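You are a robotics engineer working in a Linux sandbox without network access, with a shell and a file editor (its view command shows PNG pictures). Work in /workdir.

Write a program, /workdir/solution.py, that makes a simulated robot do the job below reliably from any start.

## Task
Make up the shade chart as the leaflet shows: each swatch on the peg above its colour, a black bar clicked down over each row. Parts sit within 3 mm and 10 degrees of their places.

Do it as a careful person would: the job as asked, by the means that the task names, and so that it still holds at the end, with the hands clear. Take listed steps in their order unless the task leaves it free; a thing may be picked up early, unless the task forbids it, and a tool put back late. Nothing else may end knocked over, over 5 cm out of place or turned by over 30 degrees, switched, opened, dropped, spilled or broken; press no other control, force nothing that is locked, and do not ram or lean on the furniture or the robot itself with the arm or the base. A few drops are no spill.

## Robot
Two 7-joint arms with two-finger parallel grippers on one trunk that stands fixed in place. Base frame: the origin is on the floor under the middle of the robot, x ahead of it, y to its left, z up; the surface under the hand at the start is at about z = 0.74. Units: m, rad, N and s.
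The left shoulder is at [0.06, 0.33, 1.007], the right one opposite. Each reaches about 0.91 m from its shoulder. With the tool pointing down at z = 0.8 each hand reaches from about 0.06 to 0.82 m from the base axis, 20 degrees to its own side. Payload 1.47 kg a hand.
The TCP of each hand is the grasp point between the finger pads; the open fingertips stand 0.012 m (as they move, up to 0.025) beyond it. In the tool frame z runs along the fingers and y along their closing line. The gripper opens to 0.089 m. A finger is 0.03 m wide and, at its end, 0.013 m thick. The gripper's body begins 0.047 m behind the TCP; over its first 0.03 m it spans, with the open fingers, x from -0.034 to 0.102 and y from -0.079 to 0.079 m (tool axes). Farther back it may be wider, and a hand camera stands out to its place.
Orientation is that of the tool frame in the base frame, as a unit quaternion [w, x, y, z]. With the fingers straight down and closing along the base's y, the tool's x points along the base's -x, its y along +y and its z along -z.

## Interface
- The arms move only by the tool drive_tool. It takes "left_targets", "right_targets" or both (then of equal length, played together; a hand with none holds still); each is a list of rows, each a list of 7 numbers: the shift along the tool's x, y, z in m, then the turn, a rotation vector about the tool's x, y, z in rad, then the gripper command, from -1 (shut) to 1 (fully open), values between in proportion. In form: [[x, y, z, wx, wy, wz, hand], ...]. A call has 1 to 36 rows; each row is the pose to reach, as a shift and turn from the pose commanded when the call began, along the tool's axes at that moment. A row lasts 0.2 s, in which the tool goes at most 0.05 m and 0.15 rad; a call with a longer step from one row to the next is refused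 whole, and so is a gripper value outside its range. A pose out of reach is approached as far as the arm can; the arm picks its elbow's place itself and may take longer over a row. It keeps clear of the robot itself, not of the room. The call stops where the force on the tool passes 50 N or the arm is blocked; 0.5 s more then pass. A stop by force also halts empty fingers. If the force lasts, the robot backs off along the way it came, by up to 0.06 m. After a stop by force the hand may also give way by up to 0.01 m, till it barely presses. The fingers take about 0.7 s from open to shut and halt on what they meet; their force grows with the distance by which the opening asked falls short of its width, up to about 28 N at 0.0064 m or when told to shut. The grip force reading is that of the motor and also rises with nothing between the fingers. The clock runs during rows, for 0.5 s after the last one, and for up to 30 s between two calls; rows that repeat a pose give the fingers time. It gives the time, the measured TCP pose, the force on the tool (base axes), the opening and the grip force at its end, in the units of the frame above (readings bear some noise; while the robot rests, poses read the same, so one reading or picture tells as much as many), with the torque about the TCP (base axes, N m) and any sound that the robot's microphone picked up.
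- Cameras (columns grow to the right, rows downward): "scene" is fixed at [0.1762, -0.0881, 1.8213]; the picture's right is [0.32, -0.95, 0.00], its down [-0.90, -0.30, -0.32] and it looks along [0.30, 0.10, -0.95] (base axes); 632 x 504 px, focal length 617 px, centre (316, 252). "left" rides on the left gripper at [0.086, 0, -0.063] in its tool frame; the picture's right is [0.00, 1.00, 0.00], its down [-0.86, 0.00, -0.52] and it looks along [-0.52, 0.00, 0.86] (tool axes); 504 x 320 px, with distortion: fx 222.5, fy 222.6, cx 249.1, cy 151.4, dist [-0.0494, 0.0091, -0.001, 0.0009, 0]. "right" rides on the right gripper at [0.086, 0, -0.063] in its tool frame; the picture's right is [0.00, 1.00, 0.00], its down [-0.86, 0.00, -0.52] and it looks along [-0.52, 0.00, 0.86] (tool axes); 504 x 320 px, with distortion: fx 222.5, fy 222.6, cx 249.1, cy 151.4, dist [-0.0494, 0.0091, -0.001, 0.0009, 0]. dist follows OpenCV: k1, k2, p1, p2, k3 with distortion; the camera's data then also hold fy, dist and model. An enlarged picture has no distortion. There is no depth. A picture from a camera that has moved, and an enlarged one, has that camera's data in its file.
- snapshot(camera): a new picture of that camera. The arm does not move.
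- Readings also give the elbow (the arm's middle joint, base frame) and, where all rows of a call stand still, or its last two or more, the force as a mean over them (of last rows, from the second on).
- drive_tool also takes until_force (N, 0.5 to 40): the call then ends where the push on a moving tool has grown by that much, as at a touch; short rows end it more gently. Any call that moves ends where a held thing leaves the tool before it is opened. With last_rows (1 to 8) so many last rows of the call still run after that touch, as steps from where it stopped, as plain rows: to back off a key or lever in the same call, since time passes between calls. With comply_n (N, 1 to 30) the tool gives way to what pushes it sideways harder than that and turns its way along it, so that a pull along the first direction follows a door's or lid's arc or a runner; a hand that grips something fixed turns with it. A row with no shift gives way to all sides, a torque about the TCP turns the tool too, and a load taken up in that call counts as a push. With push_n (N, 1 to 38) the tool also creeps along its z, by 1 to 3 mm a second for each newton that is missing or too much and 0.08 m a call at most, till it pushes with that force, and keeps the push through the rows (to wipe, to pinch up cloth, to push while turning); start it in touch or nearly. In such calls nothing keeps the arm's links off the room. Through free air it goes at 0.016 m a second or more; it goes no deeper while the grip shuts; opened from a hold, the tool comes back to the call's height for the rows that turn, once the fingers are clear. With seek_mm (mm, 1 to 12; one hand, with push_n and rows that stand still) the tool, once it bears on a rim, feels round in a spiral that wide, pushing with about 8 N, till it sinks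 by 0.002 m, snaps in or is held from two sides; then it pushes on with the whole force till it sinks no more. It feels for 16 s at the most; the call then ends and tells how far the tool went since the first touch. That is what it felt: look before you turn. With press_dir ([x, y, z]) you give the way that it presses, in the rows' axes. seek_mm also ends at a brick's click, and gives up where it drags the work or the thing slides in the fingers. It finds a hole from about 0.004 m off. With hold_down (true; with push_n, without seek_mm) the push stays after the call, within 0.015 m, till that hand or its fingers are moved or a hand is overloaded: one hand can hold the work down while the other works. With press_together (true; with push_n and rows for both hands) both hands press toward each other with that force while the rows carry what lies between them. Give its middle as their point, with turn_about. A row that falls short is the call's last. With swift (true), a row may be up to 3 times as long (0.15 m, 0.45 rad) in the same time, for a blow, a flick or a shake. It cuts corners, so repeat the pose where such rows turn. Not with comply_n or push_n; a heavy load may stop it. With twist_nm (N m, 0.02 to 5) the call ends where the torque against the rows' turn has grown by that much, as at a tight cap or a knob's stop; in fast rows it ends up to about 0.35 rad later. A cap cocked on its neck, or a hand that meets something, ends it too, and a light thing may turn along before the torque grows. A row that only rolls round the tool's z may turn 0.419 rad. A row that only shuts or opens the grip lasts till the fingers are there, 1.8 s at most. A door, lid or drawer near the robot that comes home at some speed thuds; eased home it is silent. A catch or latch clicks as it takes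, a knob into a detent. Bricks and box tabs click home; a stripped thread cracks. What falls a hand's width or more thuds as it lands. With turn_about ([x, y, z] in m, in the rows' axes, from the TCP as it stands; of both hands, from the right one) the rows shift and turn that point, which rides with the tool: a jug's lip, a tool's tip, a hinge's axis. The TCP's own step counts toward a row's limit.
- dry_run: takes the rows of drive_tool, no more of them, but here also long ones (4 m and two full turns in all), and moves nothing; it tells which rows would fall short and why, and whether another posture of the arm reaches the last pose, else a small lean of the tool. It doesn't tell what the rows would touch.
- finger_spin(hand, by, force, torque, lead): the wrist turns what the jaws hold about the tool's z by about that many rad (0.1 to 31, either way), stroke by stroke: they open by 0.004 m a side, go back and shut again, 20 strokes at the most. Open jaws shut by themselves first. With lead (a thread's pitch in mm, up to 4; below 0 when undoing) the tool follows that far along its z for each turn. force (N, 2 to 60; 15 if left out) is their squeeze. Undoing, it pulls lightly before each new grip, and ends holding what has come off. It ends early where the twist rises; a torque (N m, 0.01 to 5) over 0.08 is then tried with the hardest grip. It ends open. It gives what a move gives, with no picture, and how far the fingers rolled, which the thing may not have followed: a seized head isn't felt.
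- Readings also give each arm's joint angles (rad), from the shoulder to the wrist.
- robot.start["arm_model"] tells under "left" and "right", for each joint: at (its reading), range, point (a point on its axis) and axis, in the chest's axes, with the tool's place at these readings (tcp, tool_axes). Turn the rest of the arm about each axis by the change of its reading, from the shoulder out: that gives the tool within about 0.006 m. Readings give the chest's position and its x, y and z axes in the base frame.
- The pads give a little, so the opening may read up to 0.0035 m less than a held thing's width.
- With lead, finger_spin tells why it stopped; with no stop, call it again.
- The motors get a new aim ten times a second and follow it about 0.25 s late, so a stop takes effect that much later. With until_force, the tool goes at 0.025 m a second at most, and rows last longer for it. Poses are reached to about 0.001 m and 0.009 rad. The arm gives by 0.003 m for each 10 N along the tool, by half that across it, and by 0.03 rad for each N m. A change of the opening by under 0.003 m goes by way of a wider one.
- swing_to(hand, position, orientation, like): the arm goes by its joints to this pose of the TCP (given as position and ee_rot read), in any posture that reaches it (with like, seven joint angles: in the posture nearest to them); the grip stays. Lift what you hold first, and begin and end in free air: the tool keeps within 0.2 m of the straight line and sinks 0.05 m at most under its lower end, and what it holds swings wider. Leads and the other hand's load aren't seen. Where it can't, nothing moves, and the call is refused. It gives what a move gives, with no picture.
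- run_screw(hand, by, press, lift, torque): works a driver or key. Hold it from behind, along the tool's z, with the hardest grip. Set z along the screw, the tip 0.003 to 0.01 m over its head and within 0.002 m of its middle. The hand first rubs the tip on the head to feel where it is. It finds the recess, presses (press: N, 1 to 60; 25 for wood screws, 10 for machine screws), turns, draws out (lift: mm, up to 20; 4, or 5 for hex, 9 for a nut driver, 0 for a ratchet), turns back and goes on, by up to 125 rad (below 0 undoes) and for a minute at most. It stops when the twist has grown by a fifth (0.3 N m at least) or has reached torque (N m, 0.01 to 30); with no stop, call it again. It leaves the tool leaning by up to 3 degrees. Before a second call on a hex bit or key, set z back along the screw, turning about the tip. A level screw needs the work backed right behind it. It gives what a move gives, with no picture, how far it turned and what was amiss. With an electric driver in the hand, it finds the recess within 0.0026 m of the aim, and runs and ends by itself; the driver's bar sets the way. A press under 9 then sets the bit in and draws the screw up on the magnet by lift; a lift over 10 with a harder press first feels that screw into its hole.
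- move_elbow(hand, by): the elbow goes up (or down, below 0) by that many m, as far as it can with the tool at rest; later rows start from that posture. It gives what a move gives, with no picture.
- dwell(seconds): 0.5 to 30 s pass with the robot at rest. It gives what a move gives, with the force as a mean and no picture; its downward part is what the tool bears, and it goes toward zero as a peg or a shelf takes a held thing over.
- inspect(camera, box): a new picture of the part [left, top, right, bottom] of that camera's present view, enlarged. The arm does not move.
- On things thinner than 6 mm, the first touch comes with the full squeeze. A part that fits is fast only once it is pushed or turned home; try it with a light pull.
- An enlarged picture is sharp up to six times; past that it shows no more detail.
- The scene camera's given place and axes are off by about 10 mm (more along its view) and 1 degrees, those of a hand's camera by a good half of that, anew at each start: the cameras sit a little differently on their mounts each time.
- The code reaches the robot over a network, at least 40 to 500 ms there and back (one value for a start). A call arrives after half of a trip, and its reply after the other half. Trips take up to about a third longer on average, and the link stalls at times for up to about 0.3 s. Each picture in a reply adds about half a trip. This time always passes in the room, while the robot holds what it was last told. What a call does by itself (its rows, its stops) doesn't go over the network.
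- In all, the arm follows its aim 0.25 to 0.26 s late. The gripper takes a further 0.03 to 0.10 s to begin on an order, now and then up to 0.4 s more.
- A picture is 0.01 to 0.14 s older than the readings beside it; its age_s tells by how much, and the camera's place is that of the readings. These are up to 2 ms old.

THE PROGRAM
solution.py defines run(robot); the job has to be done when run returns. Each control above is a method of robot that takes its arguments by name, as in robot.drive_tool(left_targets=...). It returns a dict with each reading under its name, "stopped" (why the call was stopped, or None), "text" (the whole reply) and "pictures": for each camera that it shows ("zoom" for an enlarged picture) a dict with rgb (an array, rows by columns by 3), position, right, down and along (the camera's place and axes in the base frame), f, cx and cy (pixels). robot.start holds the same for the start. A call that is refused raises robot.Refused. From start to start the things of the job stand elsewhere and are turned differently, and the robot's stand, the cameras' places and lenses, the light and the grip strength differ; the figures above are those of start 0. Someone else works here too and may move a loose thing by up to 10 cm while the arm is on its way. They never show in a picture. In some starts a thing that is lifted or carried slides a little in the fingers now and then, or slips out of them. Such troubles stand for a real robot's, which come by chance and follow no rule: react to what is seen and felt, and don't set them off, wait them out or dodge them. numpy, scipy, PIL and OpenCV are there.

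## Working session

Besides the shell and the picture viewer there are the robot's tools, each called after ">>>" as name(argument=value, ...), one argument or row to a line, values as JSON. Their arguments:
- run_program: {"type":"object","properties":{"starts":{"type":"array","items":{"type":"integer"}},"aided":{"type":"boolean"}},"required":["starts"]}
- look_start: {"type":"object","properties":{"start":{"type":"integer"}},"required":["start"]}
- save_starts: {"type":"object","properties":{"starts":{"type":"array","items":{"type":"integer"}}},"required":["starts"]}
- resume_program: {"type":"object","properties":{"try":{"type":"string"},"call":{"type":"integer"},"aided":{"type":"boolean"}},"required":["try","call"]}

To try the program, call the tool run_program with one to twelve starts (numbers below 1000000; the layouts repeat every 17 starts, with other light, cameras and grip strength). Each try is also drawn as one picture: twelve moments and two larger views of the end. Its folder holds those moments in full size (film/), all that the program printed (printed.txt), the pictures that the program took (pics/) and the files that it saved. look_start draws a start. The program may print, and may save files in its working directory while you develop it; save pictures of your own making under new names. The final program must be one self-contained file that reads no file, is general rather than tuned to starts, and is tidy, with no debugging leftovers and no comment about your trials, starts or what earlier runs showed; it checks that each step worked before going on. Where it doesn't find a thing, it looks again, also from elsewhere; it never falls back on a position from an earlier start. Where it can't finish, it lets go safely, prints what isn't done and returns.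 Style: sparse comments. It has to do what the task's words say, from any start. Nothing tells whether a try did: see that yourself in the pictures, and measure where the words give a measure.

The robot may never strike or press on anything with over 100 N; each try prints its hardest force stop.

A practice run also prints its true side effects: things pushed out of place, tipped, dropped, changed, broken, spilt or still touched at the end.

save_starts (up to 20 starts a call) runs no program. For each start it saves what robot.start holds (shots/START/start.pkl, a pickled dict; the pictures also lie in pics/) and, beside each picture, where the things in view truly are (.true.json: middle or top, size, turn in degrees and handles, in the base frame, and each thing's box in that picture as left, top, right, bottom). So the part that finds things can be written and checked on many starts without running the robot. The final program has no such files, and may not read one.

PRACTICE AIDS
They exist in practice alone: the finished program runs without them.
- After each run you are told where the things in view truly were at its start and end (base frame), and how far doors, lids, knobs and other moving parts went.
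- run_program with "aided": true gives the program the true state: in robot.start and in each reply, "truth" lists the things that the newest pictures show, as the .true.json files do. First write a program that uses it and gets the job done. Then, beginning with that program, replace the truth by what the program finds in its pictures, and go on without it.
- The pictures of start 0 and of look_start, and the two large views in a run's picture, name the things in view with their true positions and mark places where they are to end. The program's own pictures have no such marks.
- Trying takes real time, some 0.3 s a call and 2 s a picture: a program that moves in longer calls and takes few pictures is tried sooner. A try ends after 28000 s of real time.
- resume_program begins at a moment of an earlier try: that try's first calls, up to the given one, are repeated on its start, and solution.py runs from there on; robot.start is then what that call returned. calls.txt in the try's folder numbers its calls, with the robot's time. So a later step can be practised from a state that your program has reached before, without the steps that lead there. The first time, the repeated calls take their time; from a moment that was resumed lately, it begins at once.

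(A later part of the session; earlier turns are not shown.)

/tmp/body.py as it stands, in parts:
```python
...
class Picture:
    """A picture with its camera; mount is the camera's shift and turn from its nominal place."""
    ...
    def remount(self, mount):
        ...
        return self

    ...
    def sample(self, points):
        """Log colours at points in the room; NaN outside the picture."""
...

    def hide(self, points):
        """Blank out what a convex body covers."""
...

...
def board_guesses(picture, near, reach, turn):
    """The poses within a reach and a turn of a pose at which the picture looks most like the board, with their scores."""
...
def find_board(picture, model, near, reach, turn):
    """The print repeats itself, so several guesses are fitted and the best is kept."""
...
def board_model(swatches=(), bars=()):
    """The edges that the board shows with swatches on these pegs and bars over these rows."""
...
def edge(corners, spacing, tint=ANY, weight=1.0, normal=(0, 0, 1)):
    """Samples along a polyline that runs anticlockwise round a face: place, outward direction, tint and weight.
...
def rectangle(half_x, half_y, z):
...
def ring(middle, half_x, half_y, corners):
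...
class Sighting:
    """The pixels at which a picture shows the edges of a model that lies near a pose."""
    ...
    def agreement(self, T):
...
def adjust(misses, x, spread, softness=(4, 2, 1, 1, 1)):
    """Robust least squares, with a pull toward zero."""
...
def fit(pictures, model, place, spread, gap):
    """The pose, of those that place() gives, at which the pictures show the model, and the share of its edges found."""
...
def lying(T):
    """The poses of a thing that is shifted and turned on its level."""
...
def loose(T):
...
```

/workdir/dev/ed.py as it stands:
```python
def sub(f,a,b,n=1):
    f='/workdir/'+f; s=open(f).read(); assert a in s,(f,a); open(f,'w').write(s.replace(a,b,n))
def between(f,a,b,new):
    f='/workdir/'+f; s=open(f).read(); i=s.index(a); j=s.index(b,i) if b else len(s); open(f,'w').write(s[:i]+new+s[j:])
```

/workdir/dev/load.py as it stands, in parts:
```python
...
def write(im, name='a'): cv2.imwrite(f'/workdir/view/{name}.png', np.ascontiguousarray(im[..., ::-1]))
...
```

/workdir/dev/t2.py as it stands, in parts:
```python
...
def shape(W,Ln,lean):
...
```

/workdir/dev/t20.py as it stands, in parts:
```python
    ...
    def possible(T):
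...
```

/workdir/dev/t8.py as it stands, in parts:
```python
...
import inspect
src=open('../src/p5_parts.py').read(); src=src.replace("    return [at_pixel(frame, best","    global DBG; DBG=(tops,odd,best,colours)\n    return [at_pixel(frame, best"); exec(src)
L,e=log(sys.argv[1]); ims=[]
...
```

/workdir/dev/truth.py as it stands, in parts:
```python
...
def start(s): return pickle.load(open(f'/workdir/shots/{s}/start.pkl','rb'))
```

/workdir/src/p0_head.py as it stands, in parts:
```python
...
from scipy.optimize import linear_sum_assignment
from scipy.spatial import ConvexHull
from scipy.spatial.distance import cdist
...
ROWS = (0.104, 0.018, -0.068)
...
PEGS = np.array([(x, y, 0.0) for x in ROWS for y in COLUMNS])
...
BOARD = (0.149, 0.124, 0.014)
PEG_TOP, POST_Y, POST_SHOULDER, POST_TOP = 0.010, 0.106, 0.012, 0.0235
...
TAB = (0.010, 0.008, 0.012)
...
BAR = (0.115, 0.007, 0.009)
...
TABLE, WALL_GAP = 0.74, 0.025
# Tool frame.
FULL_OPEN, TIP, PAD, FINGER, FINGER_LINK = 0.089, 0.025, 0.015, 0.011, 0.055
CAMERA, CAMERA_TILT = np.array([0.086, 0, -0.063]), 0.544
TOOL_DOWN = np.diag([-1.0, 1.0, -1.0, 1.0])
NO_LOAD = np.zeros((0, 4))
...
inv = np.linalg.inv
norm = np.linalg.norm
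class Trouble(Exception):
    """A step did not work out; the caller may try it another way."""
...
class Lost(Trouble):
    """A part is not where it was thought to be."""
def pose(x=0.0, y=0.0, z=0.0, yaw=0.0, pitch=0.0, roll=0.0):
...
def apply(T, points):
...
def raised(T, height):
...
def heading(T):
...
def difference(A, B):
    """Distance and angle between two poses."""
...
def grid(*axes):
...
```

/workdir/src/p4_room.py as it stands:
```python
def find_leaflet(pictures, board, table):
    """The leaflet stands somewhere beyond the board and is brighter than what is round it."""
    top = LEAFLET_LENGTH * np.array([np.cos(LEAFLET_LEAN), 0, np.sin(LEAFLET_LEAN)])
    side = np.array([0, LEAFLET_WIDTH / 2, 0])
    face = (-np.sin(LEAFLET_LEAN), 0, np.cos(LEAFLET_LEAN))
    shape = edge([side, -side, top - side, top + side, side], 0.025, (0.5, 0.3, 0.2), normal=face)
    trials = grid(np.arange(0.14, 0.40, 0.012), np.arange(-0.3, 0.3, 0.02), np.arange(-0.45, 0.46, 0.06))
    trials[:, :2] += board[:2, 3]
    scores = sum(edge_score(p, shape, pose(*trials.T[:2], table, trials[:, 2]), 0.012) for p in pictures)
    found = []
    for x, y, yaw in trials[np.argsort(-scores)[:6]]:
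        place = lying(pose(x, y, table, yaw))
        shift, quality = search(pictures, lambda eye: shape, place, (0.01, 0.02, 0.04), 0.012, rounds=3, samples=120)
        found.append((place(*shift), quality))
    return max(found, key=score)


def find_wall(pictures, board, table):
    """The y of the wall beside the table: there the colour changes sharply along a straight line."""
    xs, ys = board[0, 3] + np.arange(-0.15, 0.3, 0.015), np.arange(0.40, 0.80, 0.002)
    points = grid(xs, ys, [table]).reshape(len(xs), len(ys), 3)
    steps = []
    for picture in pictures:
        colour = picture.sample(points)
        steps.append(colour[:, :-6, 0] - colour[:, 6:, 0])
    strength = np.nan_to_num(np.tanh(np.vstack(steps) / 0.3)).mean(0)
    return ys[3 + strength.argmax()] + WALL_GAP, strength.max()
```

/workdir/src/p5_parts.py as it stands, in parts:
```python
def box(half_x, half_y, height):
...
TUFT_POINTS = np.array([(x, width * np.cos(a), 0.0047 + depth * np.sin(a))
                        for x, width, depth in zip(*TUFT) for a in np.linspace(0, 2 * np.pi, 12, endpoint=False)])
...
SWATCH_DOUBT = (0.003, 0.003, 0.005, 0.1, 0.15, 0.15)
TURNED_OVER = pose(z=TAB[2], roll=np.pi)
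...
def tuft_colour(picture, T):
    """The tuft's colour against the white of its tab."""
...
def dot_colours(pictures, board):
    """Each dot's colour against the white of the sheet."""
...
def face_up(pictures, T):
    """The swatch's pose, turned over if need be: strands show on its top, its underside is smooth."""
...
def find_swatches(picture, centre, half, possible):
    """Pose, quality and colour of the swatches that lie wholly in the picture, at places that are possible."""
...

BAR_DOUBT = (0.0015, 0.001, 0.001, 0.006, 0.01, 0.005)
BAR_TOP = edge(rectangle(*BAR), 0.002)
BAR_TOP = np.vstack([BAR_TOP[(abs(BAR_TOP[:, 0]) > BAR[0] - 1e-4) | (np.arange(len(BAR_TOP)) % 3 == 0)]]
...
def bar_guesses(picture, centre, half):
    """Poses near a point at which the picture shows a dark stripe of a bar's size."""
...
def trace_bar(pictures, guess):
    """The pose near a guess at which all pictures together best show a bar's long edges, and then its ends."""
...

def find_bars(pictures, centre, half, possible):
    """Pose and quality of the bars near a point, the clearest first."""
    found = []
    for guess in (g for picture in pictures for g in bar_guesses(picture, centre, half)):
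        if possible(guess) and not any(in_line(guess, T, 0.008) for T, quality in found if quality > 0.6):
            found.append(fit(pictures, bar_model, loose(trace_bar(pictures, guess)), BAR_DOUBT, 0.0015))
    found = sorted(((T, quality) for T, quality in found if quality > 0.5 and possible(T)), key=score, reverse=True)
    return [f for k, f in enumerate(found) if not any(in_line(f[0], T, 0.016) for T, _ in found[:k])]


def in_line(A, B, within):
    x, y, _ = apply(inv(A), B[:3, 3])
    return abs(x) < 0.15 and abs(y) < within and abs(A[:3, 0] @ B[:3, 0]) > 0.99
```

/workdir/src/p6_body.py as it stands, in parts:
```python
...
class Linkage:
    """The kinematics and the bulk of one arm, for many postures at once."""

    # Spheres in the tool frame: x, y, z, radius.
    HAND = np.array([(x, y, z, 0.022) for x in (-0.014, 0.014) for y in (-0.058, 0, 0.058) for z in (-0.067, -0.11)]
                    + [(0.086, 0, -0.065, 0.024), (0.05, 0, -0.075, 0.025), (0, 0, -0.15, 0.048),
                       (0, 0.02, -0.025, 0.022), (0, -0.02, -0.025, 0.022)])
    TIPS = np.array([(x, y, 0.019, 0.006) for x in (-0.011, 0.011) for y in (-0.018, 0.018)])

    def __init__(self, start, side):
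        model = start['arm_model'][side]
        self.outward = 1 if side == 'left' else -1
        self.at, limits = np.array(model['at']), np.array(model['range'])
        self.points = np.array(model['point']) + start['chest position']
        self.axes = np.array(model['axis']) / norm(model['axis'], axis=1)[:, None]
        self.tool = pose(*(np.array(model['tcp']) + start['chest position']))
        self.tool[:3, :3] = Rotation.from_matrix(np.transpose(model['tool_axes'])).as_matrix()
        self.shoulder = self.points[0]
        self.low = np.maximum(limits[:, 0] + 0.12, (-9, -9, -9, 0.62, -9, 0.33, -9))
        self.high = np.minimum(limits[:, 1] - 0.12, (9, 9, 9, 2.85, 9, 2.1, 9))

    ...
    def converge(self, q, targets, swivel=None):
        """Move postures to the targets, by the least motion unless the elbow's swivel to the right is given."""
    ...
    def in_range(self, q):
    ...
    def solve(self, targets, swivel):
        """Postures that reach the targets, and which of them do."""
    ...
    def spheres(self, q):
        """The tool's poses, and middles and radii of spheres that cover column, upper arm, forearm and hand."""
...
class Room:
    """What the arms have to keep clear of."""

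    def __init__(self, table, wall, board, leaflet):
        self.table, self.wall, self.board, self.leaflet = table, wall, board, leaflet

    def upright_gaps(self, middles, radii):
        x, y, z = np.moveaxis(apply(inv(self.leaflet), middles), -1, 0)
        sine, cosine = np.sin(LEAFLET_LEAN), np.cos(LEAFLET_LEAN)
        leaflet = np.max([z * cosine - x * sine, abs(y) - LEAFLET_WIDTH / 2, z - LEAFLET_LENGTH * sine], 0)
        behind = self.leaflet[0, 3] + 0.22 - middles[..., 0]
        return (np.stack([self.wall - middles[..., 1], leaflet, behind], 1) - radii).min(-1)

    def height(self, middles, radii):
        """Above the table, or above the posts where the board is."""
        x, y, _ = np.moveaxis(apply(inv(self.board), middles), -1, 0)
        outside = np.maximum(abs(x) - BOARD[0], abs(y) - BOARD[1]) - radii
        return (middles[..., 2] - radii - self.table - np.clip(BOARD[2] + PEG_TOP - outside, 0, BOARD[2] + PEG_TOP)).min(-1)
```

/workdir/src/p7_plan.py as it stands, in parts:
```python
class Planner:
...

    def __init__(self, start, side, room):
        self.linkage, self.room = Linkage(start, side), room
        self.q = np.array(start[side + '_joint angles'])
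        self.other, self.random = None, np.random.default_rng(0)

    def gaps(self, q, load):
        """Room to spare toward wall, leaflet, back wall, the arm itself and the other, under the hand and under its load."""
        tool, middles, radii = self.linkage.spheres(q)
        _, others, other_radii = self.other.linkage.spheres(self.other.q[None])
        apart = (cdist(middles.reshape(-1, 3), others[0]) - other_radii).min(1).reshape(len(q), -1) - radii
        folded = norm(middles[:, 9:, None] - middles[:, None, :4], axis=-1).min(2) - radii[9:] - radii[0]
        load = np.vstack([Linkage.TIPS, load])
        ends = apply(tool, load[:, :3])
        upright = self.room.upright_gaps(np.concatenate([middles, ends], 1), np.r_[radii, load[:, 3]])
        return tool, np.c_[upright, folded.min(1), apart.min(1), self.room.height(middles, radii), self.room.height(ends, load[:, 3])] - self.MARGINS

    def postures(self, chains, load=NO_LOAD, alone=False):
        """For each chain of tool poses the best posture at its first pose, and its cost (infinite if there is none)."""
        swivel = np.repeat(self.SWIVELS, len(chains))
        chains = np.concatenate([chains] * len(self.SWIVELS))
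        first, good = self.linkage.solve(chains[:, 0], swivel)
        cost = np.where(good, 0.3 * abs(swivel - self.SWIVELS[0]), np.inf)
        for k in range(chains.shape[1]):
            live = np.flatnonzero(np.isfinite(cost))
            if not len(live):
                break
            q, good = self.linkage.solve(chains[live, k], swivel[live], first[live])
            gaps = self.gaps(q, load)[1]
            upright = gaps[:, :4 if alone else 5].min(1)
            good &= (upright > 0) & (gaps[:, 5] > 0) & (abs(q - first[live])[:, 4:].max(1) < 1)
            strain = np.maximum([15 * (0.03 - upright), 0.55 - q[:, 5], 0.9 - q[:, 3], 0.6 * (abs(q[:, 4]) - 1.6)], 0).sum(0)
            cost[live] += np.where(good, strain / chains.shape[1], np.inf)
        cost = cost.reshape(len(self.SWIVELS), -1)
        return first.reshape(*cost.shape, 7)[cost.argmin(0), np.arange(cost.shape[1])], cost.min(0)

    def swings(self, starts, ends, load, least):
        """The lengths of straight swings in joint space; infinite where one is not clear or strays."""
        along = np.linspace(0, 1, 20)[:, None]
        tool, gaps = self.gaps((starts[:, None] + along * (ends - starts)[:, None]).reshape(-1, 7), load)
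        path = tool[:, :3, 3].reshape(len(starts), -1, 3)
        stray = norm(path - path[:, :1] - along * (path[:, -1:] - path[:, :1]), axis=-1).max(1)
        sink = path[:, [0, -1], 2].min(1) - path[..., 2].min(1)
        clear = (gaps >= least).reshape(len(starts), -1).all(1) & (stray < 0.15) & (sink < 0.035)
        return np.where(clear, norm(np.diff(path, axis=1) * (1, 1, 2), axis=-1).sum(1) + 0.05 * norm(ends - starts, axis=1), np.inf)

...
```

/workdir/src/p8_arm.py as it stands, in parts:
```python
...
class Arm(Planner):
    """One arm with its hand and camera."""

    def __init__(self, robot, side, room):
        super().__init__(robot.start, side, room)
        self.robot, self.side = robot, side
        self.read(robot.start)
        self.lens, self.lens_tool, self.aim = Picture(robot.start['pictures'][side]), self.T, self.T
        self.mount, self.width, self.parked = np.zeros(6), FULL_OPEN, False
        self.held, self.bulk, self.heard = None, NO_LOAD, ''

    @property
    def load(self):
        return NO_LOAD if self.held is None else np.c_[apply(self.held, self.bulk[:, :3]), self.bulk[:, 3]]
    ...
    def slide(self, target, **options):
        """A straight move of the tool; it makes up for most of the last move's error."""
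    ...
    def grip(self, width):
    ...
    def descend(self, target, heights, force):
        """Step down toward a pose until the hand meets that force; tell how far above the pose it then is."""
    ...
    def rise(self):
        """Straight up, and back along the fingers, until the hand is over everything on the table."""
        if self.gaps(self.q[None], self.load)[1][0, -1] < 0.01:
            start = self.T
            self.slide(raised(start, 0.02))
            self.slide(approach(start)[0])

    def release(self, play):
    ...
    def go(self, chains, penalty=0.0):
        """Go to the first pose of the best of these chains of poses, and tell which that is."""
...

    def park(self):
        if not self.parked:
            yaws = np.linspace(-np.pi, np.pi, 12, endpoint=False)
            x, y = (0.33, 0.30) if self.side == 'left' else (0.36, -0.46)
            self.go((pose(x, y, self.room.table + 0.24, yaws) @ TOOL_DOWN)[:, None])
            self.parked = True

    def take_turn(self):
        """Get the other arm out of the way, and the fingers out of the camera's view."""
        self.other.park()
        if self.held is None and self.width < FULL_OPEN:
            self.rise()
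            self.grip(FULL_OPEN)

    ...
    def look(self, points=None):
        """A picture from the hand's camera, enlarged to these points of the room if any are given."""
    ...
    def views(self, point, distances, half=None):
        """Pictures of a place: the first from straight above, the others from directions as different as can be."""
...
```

```bash
cd /workdir/dev; export OPENBLAS_NUM_THREADS=1; mkdir -p old; cp -r ../src old/src_ctx5; python - <<'E'
from ed import *
between('src/p5_parts.py','def find_bars','def in_line','''def fit_bar(pictures, guess, doubt):
    """Other things have straight edges too, so being darker than the ground on both sides adds to the quality."""
    T, quality = fit(pictures, bar_model, loose(guess), doubt, 0.002)
    across = apply(T, grid(np.linspace(-0.095, 0.095, 20), (-0.015, 0, 0.015), [BAR[2]]))
    left, middle, right = np.vstack([picture.sample(across).max(-1).reshape(-1, 3) for picture in pictures]).T
    darkness = np.minimum(left, right) - middle
    darkness = darkness[np.isfinite(darkness)]
    return T, quality + (0.3 * np.clip(np.median(darkness), 0, 0.4) if len(darkness) else 0)


def find_bars(pictures, centre, half, possible):
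    """Pose and quality of the bars near a point."""
    found = []
    for guess in (g for picture in pictures for g in bar_guesses(picture, centre, half)):
        if possible(guess) and not any(in_line(guess, T, 0.008) for T, quality in found if quality > 0.68):
            found.append(fit_bar(pictures, trace_bar(pictures, guess), (0.0015, 0.001, 0.001, 0.006, 0.01, 0.005)))
    return [(T, quality) for T, quality in found if quality > 0.57 and possible(T)]


''')
sub('src/p5_parts.py',"BAR_DOUBT = (0.0015, 0.001, 0.001, 0.006, 0.01, 0.005)\n","")
sub('src/p5_parts.py',"def in_line(A, B, within):","def in_line(A, B, within=0.012):")
open('/workdir/src/p5_parts.py','a').write('''def same_tab(A, B):
    return norm(apply(A, (0, 0, TAB[2] / 2))[:2] - apply(B, (0, 0, TAB[2] / 2))[:2]) < 0.013


def distinct(findings, same):
    """The clearest finding of each thing, the clearest first."""
    kept = []
    for finding in sorted(findings, key=score, reverse=True):
        if not any(same(finding[0], other[0]) for other in kept):
            kept.append(finding)
    return kept


def colour_costs(tufts, dots):
    """How unlike each tuft is to each dot. Tufts look darker than print, and hue counts for more than brightness."""
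    tufts, dots = (colours - 0.65 * colours.mean(-1, keepdims=True) for colours in (np.array(tufts) + 0.15, dots))
    return cdist(tufts, dots, 'sqeuclidean')


''')
sub('src/p0_head.py',"0.025, 0.015, 0.011, 0.055","0.025, 0.015, 0.013, 0.055")
sub('src/p0_head.py',"from scipy.spatial import ConvexHull","from scipy.spatial import ConvexHull, KDTree")
between('src/p6_body.py','    HAND = ','    def __init__','''    HAND = np.array([(x, y, z, 0.022) for x in (-0.014, 0.014) for y in (-0.058, 0, 0.058) for z in (-0.067, -0.11)]
                    + [(0.086, 0, -0.065, 0.024), (0.05, 0, -0.075, 0.025), (0, 0, -0.15, 0.048)])
    TIPS = np.array([(x, y, z, 0.006) for x in (-0.011, 0.011) for y, z in ((-0.05, 0.006), (0, 0.019), (0.05, 0.006))])

''')
between('src/p6_body.py','    def height(',None,'''    def off_board(self, points):
        """How far outside the board's outline points are."""
        return (abs(apply(inv(self.board), points)[..., :2]) - BOARD[:2]).max(-1)

    def height(self, middles, radii):
        """Above the table, or above the pegs where the board is."""
        pegs = BOARD[2] + PEG_TOP
        return (middles[..., 2] - radii - TABLE - np.clip(pegs + radii - self.off_board(middles), 0, pegs)).min(-1)


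''')
between('src/p6_body.py','    def __init__(self, table','    def upright_gaps','''    def __init__(self, wall, board, leaflet):
        self.wall, self.board, self.leaflet = wall, board, leaflet

''')
between('src/p7_plan.py','    def __init__','    def swings','''    def __init__(self, start, side, room):
        self.linkage, self.room = Linkage(start, side), room
        self.q = self.rest = np.array(start[side + '_joint angles'])
        self.other, self.random = None, np.random.default_rng(0)

    def gaps(self, q, load):
        """Room to spare toward wall, leaflet, back wall, the arm itself, the resting arm, and under hand and load."""
        tool, middles, radii = self.linkage.spheres(q)
        _, others, other_radii = self.other.linkage.spheres(self.other.rest[None])
        apart = (cdist(middles.reshape(-1, 3), others[0]) - other_radii).min(1).reshape(len(q), -1) - radii
        folded = norm(middles[:, 9:, None] - middles[:, None, :4], axis=-1).min(2) - radii[9:] - radii[0]
        load = np.vstack([Linkage.TIPS, load])
        ends = apply(tool, load[:, :3])
        upright = self.room.upright_gaps(np.concatenate([middles, ends], 1), np.r_[radii, load[:, 3]])
        heights = np.c_[self.room.height(middles, radii), self.room.height(ends, load[:, 3])]
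        return tool, np.c_[upright, folded.min(1), apart.min(1), heights] - self.MARGINS

    def postures(self, chains, load=NO_LOAD):
        """For each chain of tool poses the best posture at its first pose, and its cost (infinite if there is none)."""
        swivel = np.repeat(self.SWIVELS, len(chains))
        chains = np.concatenate([chains] * len(self.SWIVELS))
        first, good = self.linkage.solve(chains[:, 0], swivel)
        cost = np.where(good, 0.3 * abs(swivel - self.SWIVELS[0]), np.inf)
        for k in range(chains.shape[1]):
            live = np.flatnonzero(np.isfinite(cost))
            if not len(live):
                break
            q, good = self.linkage.converge(first[live], chains[live, k])
            gaps = self.gaps(q, load)[1]
            good &= self.linkage.in_range(q) & (gaps[:, :6] > 0).all(1) & (abs(q - first[live]).max(1) < 1)
            strains = 15 * (0.03 - gaps[:, :5].min(1)), 0.55 - q[:, 5], 0.9 - q[:, 3], 0.6 * (abs(q[:, 4]) - 1.6)
            cost[live] += np.where(good, np.maximum(strains, 0).sum(0) / chains.shape[1], np.inf)
        cost = cost.reshape(len(self.SWIVELS), -1)
        return first.reshape(*cost.shape, 7)[cost.argmin(0), np.arange(cost.shape[1])], cost.min(0)

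''')
sub('src/p8_arm.py',"[1][0, -1] < 0.01:","[1][0, -2:].min() < 0.01:")
between('src/p8_arm.py','    def park(','    def take_turn','''    def park(self):
        if not self.parked:
            poses = pose(*self.PARKING[self.side], self.linkage.outward * np.arange(0, 3, 0.5)) @ TOOL_DOWN
            self.go(poses[:, None], np.arange(len(poses)))
            self.rest, self.parked = self.q, True

''')
sub('src/p8_arm.py','''camera."""

    def __init__''','''camera."""

    PARKING = {'left': (0.33, 0.30, 1.1), 'right': (0.36, -0.46, 1.0)}

    def __init__''')
E
cat > ../src/p5z_grips.py <<'E'
SWATCH_POINTS = np.vstack([TUFT_POINTS, box(*TAB), edge(rectangle(*TAB), 0.005)[:, :3],
                           grid(np.linspace(-0.045, -0.015, 5), [0], [0.009])])
BAR_POINTS = np.vstack([edge(rectangle(*BAR[:2], z), 0.008)[:, :3] for z in (0, BAR[2])])
BOARD_POINTS = np.vstack([edge(rectangle(*BOARD[:2], 0), 0.008)[:, :3], *(peg + box(0.004, 0.002, PEG_TOP) for peg in PEGS),
                          *(ring(at, 0.0065, 0.0065, 6) for at in grid(ROWS, (-POST_Y, POST_Y), [POST_SHOULDER])),
                          grid(ROWS, (-POST_Y, POST_Y), [POST_TOP])])


def fingertip(opening):
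    """How far the fingers end beyond the TCP."""
    return TIP - FINGER_LINK + np.sqrt(FINGER_LINK ** 2 - np.maximum(opening / 2 - 0.009, 0) ** 2)


def hand_poses(x, y, yaw, lean, clearance, width=0.0):
    """Tool poses that bring the fingertips to a place, so high over its level; leaning puts the camera on top."""
    tip = fingertip(width)
    ahead = -tip * np.sin(lean) + PAD * np.clip(lean / 0.7, -1, 1) * np.cos(lean)
    height = clearance + tip * np.cos(lean) + PAD * abs(np.sin(lean))
    return pose(x, y, height, yaw) @ pose(-ahead, pitch=lean) @ TOOL_DOWN


def approach(T):
    """For tool poses at the work: the pose from which the hand comes down, and the pose itself."""
    return np.stack([raised(T @ pose(z=-0.035), 0.035), T], -3)


def resting(T, points):
    """The same attitude, with the middle of the points over the origin and the lowest of them on its level."""
    points = apply(T, points)
    return pose(*-points.mean(0)[:2], -points[:, 2].min()) @ T


class Grips:
    """Ways to take hold of a thing to seat, turn or shift it: tool poses in its frame, widths, and penalties."""

    def __init__(self, use, poses, widths, penalties):
        self.use, self.poses, self.widths, self.penalties = use, poses, widths + 0 * penalties, penalties

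    @classmethod
    def on_tab(cls):
        """Set back a little, so that the pads stay clear of the tuft."""
        yaw, lean, clearance = grid((0, np.pi), (-0.3, -0.15, 0, 0.2, 0.4, 0.6, 0.8, 0.95), (0.002, 0.0055)).T
        poses = pose(0.0025) @ hand_poses(0, 0, yaw, lean, clearance)
        return cls('seat', poses, 2 * TAB[1], 0.8 * abs(lean) + 0.05 * yaw + 300 * (clearance - 0.002))

    @classmethod
    def from_behind(cls):
        """Low from behind the tab of a swatch that lies upside down."""
        lean = np.array([1.0, 1.1, 1.2, 1.3])
        return cls('turn', TURNED_OVER @ hand_poses(-0.003, 0, 0, lean, 0.003), 2 * TAB[1], 5 * (1.3 - lean))

    @classmethod
    def anyhow(cls, T):
        """With the fingertips level, on the tab or the tuft of a swatch that lies in any attitude."""
        x, yaw, lean, depth = grid((0, -0.034), np.radians(np.arange(0, 360, 15)), (-0.25, 0, 0.4, 0.8), (0.004, 0.001)).T
        frames = inv(T) @ pose(*apply(T, np.c_[x, 0 * x, 0.006 + 0.03 * x]).T, heading(T) + yaw)
        points = apply(inv(frames), SWATCH_POINTS)
        across = np.where((abs(points[..., 0]) < PAD) & (points[..., 2] > -depth[:, None]), points[..., 1], np.nan)
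        low, high = np.nanmin(across, 1), np.nanmax(across, 1)
        poses = frames @ hand_poses(0, (low + high) / 2, 0, lean, -depth, high - low)
        return cls('shift', poses, high - low, 0.5 * abs(lean) + 2 * abs(np.sin(yaw)) - 15 * x + 400 * (0.004 - depth))

    @classmethod
    def on_bar(cls):
        """Off its middle, so that the hand's camera sees one of the holes."""
        x, yaw, lean, clearance = grid((-0.04, -0.057, -0.075, -0.095), (0, np.pi), (-0.2, 0, 0.25, 0.5, 0.8), (0.0015, 0.004)).T
        poses = pose(yaw=yaw) @ hand_poses(x, 0, 0, lean, clearance)
        return cls('seat', poses, 2 * BAR[1], abs(lean) - 30 * (x + 0.04) + 400 * (clearance - 0.0015))


def crowding(tools, widths, room, obstacles):
    """How much other things are in the way of the hand at these poses, and the play that its fingers can have there."""
    plays = np.array([0.012, 0.007, 0.004])
    half, tip = widths[:, None] / 2, fingertip(widths)[:, None]
    x, y, z = np.moveaxis(apply(inv(tools), obstacles), -1, 0)
    body = np.max([abs(x - 0.034) - 0.068, abs(y) - 0.079, z + 0.047], 0).min(1) - 0.002
    clear = np.max([abs(x) - PAD, z - tip, half - 0.002 - abs(y)], 0)
    outside = abs(y) - half - FINGER - 0.16 * np.maximum(tip - z, 0)
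    gaps = np.array([np.minimum(body, np.maximum(clear, outside - play / 2).min(1)) for play in plays])
    penalties = 400 * np.maximum(0.003 - gaps, 0) + 10 * (gaps < 0) + 80 * (plays[0] - plays)[:, None]
    corners = apply(tools, grid((-1, 1), (-1, 1), [1]) * np.c_[PAD + 0 * tip, half + FINGER + 0.004, tip][:, None])
    sunk = (TABLE + BOARD[2] * (room.off_board(corners) < 0) - corners[..., 2]).max(1)
    return penalties.min(0) + 10 * (sunk > 0.001) + 400 * np.maximum(sunk, 0), plays[penalties.argmin(0)]


E
cat > ../src/p9_job.py <<'E'
class Part:
    """A loose part: its seat in the board's frame, and where it lies (None while that is not known)."""

    def __init__(self, name, seat):
        self.name, self.seat = name, seat
        self.T, self.done, self.touched, self.effort = None, False, False, 0
        self.attitude = pose()

    def in_seat(self, board, distance, angle):
        if self.T is None:
            return False
        seat, middle = board @ self.seat, self.points.mean(0)
        return norm(apply(self.T, middle) - apply(seat, middle)) < distance and difference(self.T, seat)[1] < angle


class Swatch(Part):
    model, points = staticmethod(swatch_model), SWATCH_POINTS
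    bulk = np.array([(0, 0, 0.008, 0.008), (-0.045, 0, 0.008, 0.01)])
    # The ways onto the seat, and how deep the peg goes in.
    entries, entry_penalties = pose()[None], np.zeros(1)
    depth = PEG_TOP

    @staticmethod
    def grips(T):
        return Grips.on_tab() if T[2, 2] > 0 else Grips.from_behind(), Grips.anyhow(T)

    @staticmethod
    def match(picture, near):
        """The pose in a picture that should show the part near a pose, or None if it is not there."""
        T, quality = fit([picture], swatch_model, loose(near), (0.002, 0.002, 0.0005, 0.06, 0.01, 0.01), 0.002)
        return face_up([picture], T) if quality > 0.55 else None


class Bar(Part):
    model, points = staticmethod(bar_model), BAR_POINTS
    bulk = grid(np.linspace(-0.11, 0.11, 5), [0], [0.007], [0.008])
    turns = grid((0, np.pi), (0, -0.12, 0.12, -0.2, 0.2, -0.26, 0.26, -0.32, 0.32))
    entries, entry_penalties = pose(yaw=turns[:, 0], roll=turns[:, 1]), 12 * abs(turns[:, 1])
    depth = POST_TOP - POST_SHOULDER

    @staticmethod
    def grips(T):
        return Grips.on_bar(),

    @staticmethod
    def match(picture, near):
        T, quality = fit_bar([picture], near, (0.002, 0.0015, 0.0015, 0.01, 0.012, 0.005))
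        return T if quality > 0.55 else None


class Scene:
    """What is known of the table, and the looks that keep it up to date."""

    def __init__(self, robot):
        self.robot, self.random = robot, np.random.default_rng(0)
        pictures = [Picture(data) for data in robot.start['pictures'].values()]
        board = self.spot_board(pictures)
        self.room = Room(min(find_wall(pictures, board), 0.5) - 0.02, board, find_leaflet(pictures, board) @ pose(-0.02))
        self.arms = self.left, self.right = Arm(robot, 'left', self.room), Arm(robot, 'right', self.room)
        self.left.other, self.right.other = self.right, self.left
        self.swatches = [Swatch(f'swatch {k + 1}', pose(*peg)) for k, peg in enumerate(PEGS)]
        self.bars = [Bar(f'bar {k + 1}', pose(x, 0, POST_SHOULDER, np.pi / 2)) for k, x in enumerate(ROWS)]
        self.parts = self.swatches + self.bars
        self.colours, self.table_points, self.leads = None, [], []

    @staticmethod
    def spot_board(pictures):
        ahead = pose(0.58, 0, TABLE + BOARD[2])
        return max((guess for picture in pictures for guess in board_guesses(picture, ahead, 0.35, np.pi)), key=score)[0]

    def get_bearings(self):
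        pictures = self.calibrate(self.right) + self.calibrate(self.left)
        self.colours = dot_colours(pictures[-5:], self.room.board)
        pictures += self.left.views(np.array([self.room.board[0, 3] + 0.06, 0.33, TABLE]), [0.32])
        self.room.leaflet = find_leaflet(pictures, self.room.board)
        self.room.wall = min(find_wall(pictures, self.room.board), 0.6) - 0.005

    def calibrate(self, arm):
        """Work out from several views of the board where it lies and how the hand's camera sits on its mount."""
        model = board_model()
        for _ in range(4):
            pictures = arm.views(self.room.board[:3, 3], (0.30, 0.22, 0.26, 0.2, 0.24))
            either_way = self.room.board @ pose(yaw=[0, np.pi])
            first, _ = max((find_board(pictures[0], model, near, 0.16, 1.0) for near in either_way), key=score)
            level = pose(*first[:2, 3], TABLE + BOARD[2], heading(first))
            sightings = [Sighting(p, model, find_board(p, model, level, 0.03, 0.15)[0], 0.002) for p in pictures]

            def misses(x):
                for picture in pictures:
                    picture.remount(x[:6])
                return np.concatenate([s.misses(level @ pose(*x[6:])) for s in sightings])

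            spread = [0.005] * 3 + [0.008] * 3 + [0.02, 0.02, 0.0005, 0.05]
            x = adjust(misses, np.zeros(10), spread, (30, 10, 4, 2, 1, 1, 1))
            misses(x)
            board = level @ pose(*x[6:])
            if min(s.agreement(board) for s in sightings) > 0.7:
                arm.mount, self.room.board = x[:6], board
                return pictures
            arm.park()
            self.room.board = self.spot_board([Picture(self.robot.snapshot(camera='scene')['pictures']['scene'])])
        raise Trouble('the board was not found')

    def follow_board(self, picture):
        """The board is loose, so its place is measured anew whenever it matters; tell whether it was seen."""
        model = board_model(*([k for k, part in enumerate(parts) if part.done] for parts in (self.swatches, self.bars)))
        before, doubt = self.room.board, (0.003, 0.003, 0.015)
        board, quality = fit([picture], model, lying(before), doubt, 0.003)
        if quality < 0.8:
            T, _ = find_board(picture, model, before, 0.13, 0.7)
            moved, better = fit([picture], model, lying(pose(*T[:2, 3], before[2, 3], heading(T))), doubt, 0.003)
            if better > quality + 0.08:
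                board, quality = moved, better
        if quality > 0.42:
            self.room.board = board
        return quality > 0.42

    def look_at_board(self, arm):
        for k in range(3):
            picture, = arm.views(self.room.board[:3, 3] + self.jitter(0.02 * k), [0.26 + 0.03 * k])
            if self.follow_board(picture):
                return
        raise Trouble('the board was not found')

    def board_stays(self, arm, part):
        """A look at the board from where the hand is; tell whether it still lies where it did."""
        before, picture = self.room.board, arm.look()
        picture.hide(apply(part.T if arm.held is None else arm.T @ arm.held, part.points))
        if self.follow_board(picture):
            return difference(before, self.room.board)[0] < 0.008
        self.look_at_board(arm)
        return False

    def jitter(self, size):
        return self.random.uniform(-size, size, 3) * (1, 1, 0)

    def nearer_arm(self, point):
        return self.left if point[1] > self.room.board[1, 3] - 0.05 else self.right

    def may_lie_at(self, T):
        """Whether a loose part could be there: not in the leaflet or the robot, and not a seated one."""
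        if T[0, 3] < 0.16 or self.room.upright_gaps(T[None, None, :3, 3], 0).min() < 0:
            return False
        place = apply(inv(self.room.board), T[:3, 3])[:2]
        return not any(part.done and norm(part.seat[:2, 3] - place) < 0.008 for part in self.parts)

    def may_lie_flat_at(self, T):
        outside = self.room.off_board(T[:3, 3])
        return self.may_lie_at(T) and (outside < 0.012 if T[2, 3] > TABLE + BOARD[2] / 2 else outside > -0.005)

    def on_board(self, T, points):
        return self.room.off_board(apply(T, points)).min() < -0.004

    def swatch_lookouts(self):
        """Places to look at: where something was lost, beside the board, and then all round."""
        x, y = self.room.board[:2, 3]
        near, far = y + 0.21, self.room.wall - 0.13
        beside = [(x - 0.11, near), (x + 0.05, near), (x + 0.21, near), (x + 0.21, far), (x + 0.05, far), (x - 0.11, far)]
        around = grid(x + np.array([-0.16, -0.02, 0.12, 0.26]), np.arange(y - 0.22, far + 0.1, 0.15))
        around = sorted(around, key=lambda at: norm(at - (self.leads + [(x, near)])[0]))
        return [np.array([*at, TABLE]) + self.jitter(0.015) for at in self.leads + beside + around]

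    def survey_swatches(self):
        """Find all loose swatches and tell them apart by matching their colours to the dots."""
        wanted = [k for k, swatch in enumerate(self.swatches) if not swatch.done]
        found, matches = [], {}
        for centre in self.swatch_lookouts():
            try:
                picture, = self.nearer_arm(centre).views(centre, [0.28], 0.095)
            except NoWay:
                continue
            for level in (0, BOARD[2]):
                found = distinct(found + find_swatches(picture, centre + (0, 0, level), 0.17, self.may_lie_flat_at), same_tab)
            if found:
                poses, qualities, colours = zip(*found)
                costs = colour_costs(colours, self.colours[wanted])
                pairs = zip(*linear_sum_assignment(costs - 0.3 * np.array(qualities)[:, None]))
                matches = {wanted[j]: poses[i] for i, j in pairs if costs[i, j] < 0.3}
            if len(matches) == len(wanted):
                break
        for k in wanted:
            self.swatches[k].T = matches.get(k)
        self.table_points += [apply(T, SWATCH_POINTS) for T in matches.values()]

    def survey_bars(self):
        """The bars are all alike; one that has fallen on the board is taken first."""
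        wanted = [bar for bar in self.bars if not bar.done]
        x, y = self.room.board[:2, 3]
        found = []
        for at in self.leads + [(x, y - 0.26), (x - 0.1, y - 0.36), (x + 0.1, y - 0.36), (x, y), (x, y + 0.26)]:
            centre = np.array([*at, TABLE]) + self.jitter(0.015)
            with contextlib.suppress(NoWay):
                pictures = self.nearer_arm(centre).views(centre, [0.33] * 4, 0.17)
                found = distinct(found + find_bars(pictures, centre, 0.26, self.may_lie_at), in_line)
            if len(found) >= len(wanted):
                break
        poses = sorted((T for T, _ in found[:len(wanted)]), key=lambda T: not self.on_board(T, BAR_POINTS))
        for bar, T in itertools.zip_longest(wanted, poses):
            bar.T = T

    def review(self):
        """Check place and colour of the seated swatches that no bar holds yet."""
        self.look_at_board(self.left)
        colours = {}
        for row, bar in zip(np.arange(len(PEGS)).reshape(len(ROWS), -1), self.bars):
            seated = [k for k in row if self.swatches[k].done and not bar.done]
            if not seated:
                continue
            seats = self.room.board @ pose(*PEGS[seated].T)
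            picture = self.left.look(np.vstack(apply(seats, SWATCH_POINTS)))
            for other in self.bars:
                if other.T is not None:
                    picture.hide(apply(other.T, BAR_POINTS))
            for k, seat in zip(seated, seats):
                swatch, colour = self.swatches[k], tuft_colour(picture, seat)
                swatch.T = swatch.match(picture, seat)
                swatch.done = swatch.in_seat(self.room.board, 0.003, 0.16)
                if swatch.done and np.isfinite(colour).all():
                    colours[k] = colour
        if colours:
            order = np.array(list(colours))
            _, best = linear_sum_assignment(colour_costs(list(colours.values()), self.colours[order]))
            for k in order[order != order[best]]:
                self.swatches[k].T, self.swatches[k].done = None, False

    def survey(self, part):
        if isinstance(part, Bar):
            self.look_at_board(self.right)
            self.survey_bars()
            self.review()
        else:
            self.review()
            self.survey_swatches()
        if part.T is None:
            raise Lost('it was not found')

    def examine(self, swatch):
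        """A swatch that has fallen may lie in any attitude, so it is looked at from three sides."""
        middle = apply(swatch.T, swatch.points.mean(0))
        pictures = self.nearer_arm(middle).views(middle, [0.18] * 3, 0.045)
        T, quality = fit(pictures, swatch_model, loose(swatch.T), SWATCH_DOUBT, 0.003)
        if quality < 0.5:
            raise Lost('it is no longer where it was')
        swatch.T, _ = fit(pictures, swatch_model, loose(face_up(pictures, T)), (0.001, 0.001, 0.001, 0.02, 0.05, 0.05), 0.001)
        swatch.done = swatch.in_seat(self.room.board, 0.003, 0.12)

    @staticmethod
    def measure_hold(arm, part):
        """How the part sits between the fingers. One view tells little of depth, so that is kept unless it has slid."""
        T = arm.T @ arm.held
        points = apply(T, part.points)
        picture = arm.look(points[norm(points - apply(arm.T, CAMERA), axis=1) < 0.14])
        firm, quality = fit([picture], part.model, lying(T), (0.001, 0.0004, 0.005), 0.001)
        if quality < 0.75 or difference(T, firm)[0] > 0.0015:
            slid, better = fit([picture], part.model, loose(T), (0.005, 0.0004, 0.003, 0.005, 0.15, 0.005), 0.002)
            if better > quality + 0.08:
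                firm, quality = slid, better
        if quality < 0.4:
            raise Trouble('it has shifted in the fingers')
        arm.held = inv(arm.T) @ firm

    def obstacles(self, part):
        board = self.room.board
        others = [apply(board @ p.seat if p.done else p.T, p.points) for p in self.parts
                  if p is not part and (p.done or p.T is not None)]
        return np.vstack([apply(board, BOARD_POINTS), *others])


class Job(Scene):
    PATIENCE = 36
    DETOUR = 6
    # The hand's attitude in which a swatch gripped from behind stands on its tuft, ready to topple face up.
    TOPPLING = pose(yaw=np.pi, pitch=-0.85) @ TOOL_DOWN

    def __init__(self, robot):
        super().__init__(robot)
        self.tried = []

    def carry_out(self):
        self.get_bearings()
        while wanted := next((part for part in self.parts if not part.done), None):
            if wanted.effort > self.PATIENCE:
                raise Trouble(f'{wanted.name} does not come to rest in its place')
            self.advance(wanted)

    def advance(self, wanted):
        """One step toward seating the part; anything else that lies on the board is cleared away first."""
        strays = (p for p in self.parts if p is not wanted and not p.done and p.T is not None and self.on_board(p.T, p.points))
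        part = next(strays, wanted)
        wanted.effort += 1
        try:
            if part.T is None:
                self.survey(part)
            else:
                self.handle(part, part is wanted)
        except Trouble as trouble:
            self.let_go(part)
            part.T, part.touched = None, True
            wanted.effort += 2
            if wanted.effort > self.PATIENCE:
                raise Trouble(f'{part.name}: {trouble}') from trouble
        if part.done:
            self.leads = []

    def handle(self, part, to_seat):
        self.leads = [part.T[:2, 3]]
        if isinstance(part, Swatch) and (part.touched or not np.allclose(part.T[2], (0, 0, 1, TABLE))):
            self.examine(part)
        if not part.done:
            arm, use = self.pick_up(part, to_seat)
            if to_seat and use == 'seat' and np.isfinite(self.seating_costs(arm, part, arm.held[None])[0]):
                self.put_on(arm, part)
            else:
                place = self.set_down(arm, part)
                part.T = place if use == 'seat' else None

    def seating_costs(self, arm, part, holds):
        """How hard it is for the arm to reach the seat with the part held in each of these ways."""
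        targets = self.room.board @ part.seat @ part.entries @ inv(holds)[:, None]
        costs = arm.postures(approach(targets.reshape(-1, 4, 4)))[1]
        return (costs.reshape(len(holds), -1) + part.entry_penalties).min(1)

    def grip_penalties(self, arm, part, grips):
        """What speaks against each grip wherever the part lies, with the cost of what has to follow."""
        if grips.use == 'seat':
            return grips.penalties + np.minimum(self.seating_costs(arm, part, inv(grips.poses)), self.DETOUR)
        return grips.penalties + (self.DETOUR + 1) * (grips.use == 'shift')

    def choose_grip(self, part, to_seat):
        """The arm and the kind of grip that are best for the part, with the penalty and the play of each such grip."""
        options = []
        for grips in part.grips(part.T):
            tools = part.T @ grips.poses
            crowded, plays = crowding(tools, grips.widths, self.room, self.obstacles(part))
            for earlier in self.tried:
                crowded += 2 * (abs((tools - earlier) / (0.4, 0.4, 0.4, 0.012)).max((1, 2)) < 1)
            for arm in self.arms:
                penalties = crowded + (self.grip_penalties(arm, part, grips) if to_seat else grips.penalties)
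                costs = penalties + arm.postures(approach(tools))[1] + 0.3 * arm.parked
                options.append(((arm, grips, penalties, plays), -costs.min(), tools[costs.argmin()]))
        choice, _, tool = max(options, key=score)
        self.tried.append(tool)
        return choice

    def pick_up(self, part, to_seat):
        arm, grips, penalties, plays = self.choose_grip(part, to_seat)
        arm.take_turn()
        k = arm.go(approach(part.T @ grips.poses), penalties)
        T = part.match(arm.look(apply(part.T, part.points)), part.T)
        if T is None or difference(T, part.T)[1] > 0.5:
            raise Lost('it no longer lies as it did')
        part.T, part.touched = T, True
        arm.grip(grips.widths[k] + plays[k])
        if arm.descend(T @ grips.poses[k], (0.02, 0.008, 0.003, 0), 3) > 0.004:
            raise Trouble('something is in the way of the fingers')
        if arm.force[2] > 2:
            arm.slide(raised(arm.T, 0.001))
        arm.grip(0)
        if arm.opening < 0.008 or grips.use != 'shift' and abs(arm.opening - grips.widths[k]) > 0.002:
            raise Lost(f'the fingers closed to {arm.opening:.3f} m')
        # The fingers centre and align what they grip; only its place along the pads varies.
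        arm.held, arm.bulk = inv(grips.poses[k]), part.bulk
        arm.held[[0, 2], 3] = (inv(arm.T) @ T)[[0, 2], 3]
        part.attitude = {'seat': pose(), 'turn': self.TOPPLING @ arm.held, 'shift': pose(yaw=-heading(T)) @ T}[grips.use]
        return arm, grips.use

    def hover_over_seat(self, arm, part):
        """Bring the part to just above its seat; give the tool pose that seats it."""
        for _ in range(4):
            held = arm.held
            k = arm.go(approach(self.room.board @ part.seat @ part.entries @ inv(held)), part.entry_penalties)
            seat = part.seat @ part.entries[k]
            if self.board_stays(arm, part):
                arm.descend(self.room.board @ seat @ inv(held), [part.depth + 0.01], 3)
                steady = self.board_stays(arm, part)
                self.measure_hold(arm, part)
                if steady and difference(held, arm.held)[1] < 0.15:
                    return self.room.board @ seat @ inv(arm.held)
        raise Trouble('it cannot be lined up with its seat')

    def put_on(self, arm, part):
        heights = part.depth * np.array([1.6, 1.3, 1.1, 0.8, 0.5, 0.2, -0.1])
        for x, y in ((0, 0), (0.0015, 0), (-0.0015, 0), (0, 0.001), (0, -0.001)):
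            arm.heard = ''
            target = self.hover_over_seat(arm, part)
            seat = self.room.board @ part.seat
            if arm.descend(seat @ pose(x, y) @ inv(seat) @ target, heights, 4) < 0.6 * part.depth:
                break
        else:
            raise Trouble('it does not go onto its seat')
        arm.release(0.006)
        self.leads = [seat[:2, 3]]
        arm.take_turn()
        part.T = part.match(arm.look(apply(seat, part.points)), seat)
        if isinstance(part, Bar):
            self.click_down(arm, part)
        else:
            part.done = part.in_seat(self.room.board, 0.0027, 0.14)

    def click_down(self, arm, bar):
        """Press on both ends with shut fingers; each end snaps home."""
        yaw, lean = grid(np.linspace(0, 2 * np.pi, 12, endpoint=False), (0, 0.25, 0.5)).T
        lies_well = bar.in_seat(self.room.board, 0.005, 0.03)
        bar.T = self.room.board @ bar.seat
        for force in (12, 24):
            arm.take_turn()
            self.board_stays(arm, bar)
            arm.grip(0)
            heights = []
            for end in (-0.08, 0.08):
                poses = self.room.board @ bar.seat @ hand_poses(end, 0, yaw, lean, BAR[2])
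                target = poses[arm.go(approach(poses), lean + 0.3 * abs(np.sin(yaw)))]
                heights.append(arm.descend(target, (0.012, 0.005, 0.002, 0, -0.002, -0.004, -0.007, -0.01), force))
                arm.rise()
            level = max(np.abs(heights)) < 0.0025
            if level and arm.heard.count('snap') >= 2:
                break
        if not (level and ('snap' in arm.heard or lies_well)):
            raise Trouble('it does not click down')
        bar.done = True
        for other in self.bars:
            other.T = None

    def ease(self, part, poses):
        """The cost of the best way onward for the part from each of these poses."""
        grips, costs = part.grips(poses[0])[0], []
        for arm in self.arms:
            penalties = self.grip_penalties(arm, part, grips)
            for k in np.argsort(penalties)[:6]:
                tools = poses @ grips.poses[k]
                crowded, _ = crowding(tools, np.full(len(tools), grips.widths[k]), self.room, self.obstacles(part))
                costs.append(penalties[k] + crowded + arm.postures(approach(tools))[1])
        return np.minimum(np.min(costs, 0), 2 * self.DETOUR)

    def free_places(self, part):
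        """Level poses on the bare table, amid what was seen to lie on it, and what speaks against each."""
        x, y, _ = self.room.board[:3, 3] + self.jitter(0.015)
        turns = np.linspace(0, 2 * np.pi, 12, endpoint=False) + self.random.uniform(0, 0.5)
        places = pose(*grid(x + np.arange(-0.18, 0.22, 0.03), y + np.arange(0.17, 0.45, 0.03), [TABLE], turns).T)
        outcomes = places @ resting(pose() if part.attitude[2, 2] > 0 else TURNED_OVER, part.points)
        spines = apply(outcomes, part.bulk[:, :3])[..., :2]
        space = KDTree(self.obstacles(part)[:, :2]).query(spines)[0].min(1)
        known = np.vstack([apply(self.room.board, box(*BOARD[:2], 0)), *self.table_points])
        sides = ConvexHull(known[:, :2]).equations
        inside = -(spines @ sides[:, :2].T + sides[:, 2]).max((1, 2))
        penalties = 100 * np.maximum(0.04 - space, 0) + 100 * np.maximum(0.03 - inside, 0)
        penalties += 2 * norm(places[:, :2, 3] - (0.58, y + 0.2), axis=1)
        best = np.argsort(penalties + self.random.uniform(0, 0.5, len(places)))[:200]
        return places[best], penalties[best] + self.ease(part, outcomes[best])

    def set_down(self, arm, part):
        """Stand the part in its attitude on a free spot of the table and let go; give its pose there."""
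        places, penalties = self.free_places(part)
        places = places @ resting(part.attitude, part.points)
        place = places[arm.go(approach(places @ inv(arm.held)), penalties)]
        self.leads = [place[:2, 3]]
        arm.descend(place @ inv(arm.held), (0.02, 0.008, 0.003, 0, -0.002, -0.004), 2.5)
        arm.release(0.008)
        return place

    def let_go(self, part):
        """Free both hands without dropping anything."""
        for arm in self.arms:
            with contextlib.suppress(Trouble):
                if arm.held is not None:
                    self.set_down(arm, part)
            with contextlib.suppress(Trouble):
                if arm.held is not None:
                    arm.descend(arm.T, -np.arange(0.03, arm.T[2, 3] - TABLE + 0.03, 0.03), 3)
            if arm.width == 0:
                self.leads = [arm.T[:2, 3]]
                arm.release(0.008)

    def withdraw(self):
        for arm in self.arms:
            with contextlib.suppress(Trouble):
                arm.park()


def run(robot):
    job = Job(robot)
    try:
        job.carry_out()
    except Trouble as trouble:
        missing = ', '.join(part.name for part in job.parts if not part.done)
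        print(f'Stopped: {trouble}. Not done: {missing}.')
    job.withdraw()
E
python - <<'E'
from ed import *
f='src/p4_room.py'
sub(f,'def find_leaflet(pictures, board, table)','def find_leaflet(pictures, board)')
sub(f,'pose(*trials.T[:2], table, trials[:, 2])','pose(*trials.T[:2], TABLE, trials[:, 2])')
sub(f,'pose(x, y, table, yaw)','pose(x, y, TABLE, yaw)')
sub(f,'return max(found, key=score)','return max(found, key=score)[0]')
sub(f,'def find_wall(pictures, board, table)','def find_wall(pictures, board)')
sub(f,'[table]','[TABLE]')
sub(f,' + WALL_GAP, strength.max()',' + WALL_GAP')
E
python -c "
from load import *
R=pickle.load(open('rooms.pkl','rb')); print(type(R), list(R.items())[0] if isinstance(R,dict) else R[0])"; cat t28.py | head -30
```

```text
<class 'dict'> (0, (array([[ 0.9988, -0.0497,  0.    ,  0.7146],
       [ 0.0497,  0.9988,  0.    , -0.1244],
       [ 0.    ,  0.    ,  1.    ,  0.74  ],
       [ 0.    ,  0.    ,  0.    ,  1.    ]]), np.float64(0.4790000000000001)))
exec(open('/workdir/dev/load.py').read())
for s in range(17):
    st=start(s); t,bs=truth(s)
    t=list(t.values())+bs
    B=[true_board(x) for x in t if x['name']=='shade board'][0]
    sw=np.array([x['centre'][:2] for x in t if 'swatch' in x['name']])
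    d=sw-B[:2,3]
    bars=[x for x in t if x['name']=='clamp bar']
    g=[]
    for b in bars:
        T=pose(*b['centre'],np.radians(b['yaw'])); P=apply(inv(B)@T,grid(np.linspace(-.09,.09,19),(-.007,.007),[0]))
        g.append(round(1000*np.maximum(abs(P[:,0])-BOARD[0],abs(P[:,1])-BOARD[1]).min()))
    print(s,B[:2,3].round(3),round(np.degrees(heading(B))),len(sw),'dx',d[:,0].min().round(2),d[:,0].max().round(2),'dy',d[:,1].min().round(2),d[:,1].max().round(2),'minx',sw[:,0].min(),'bar gaps',g,[b['tilt'] for b in bars])
```

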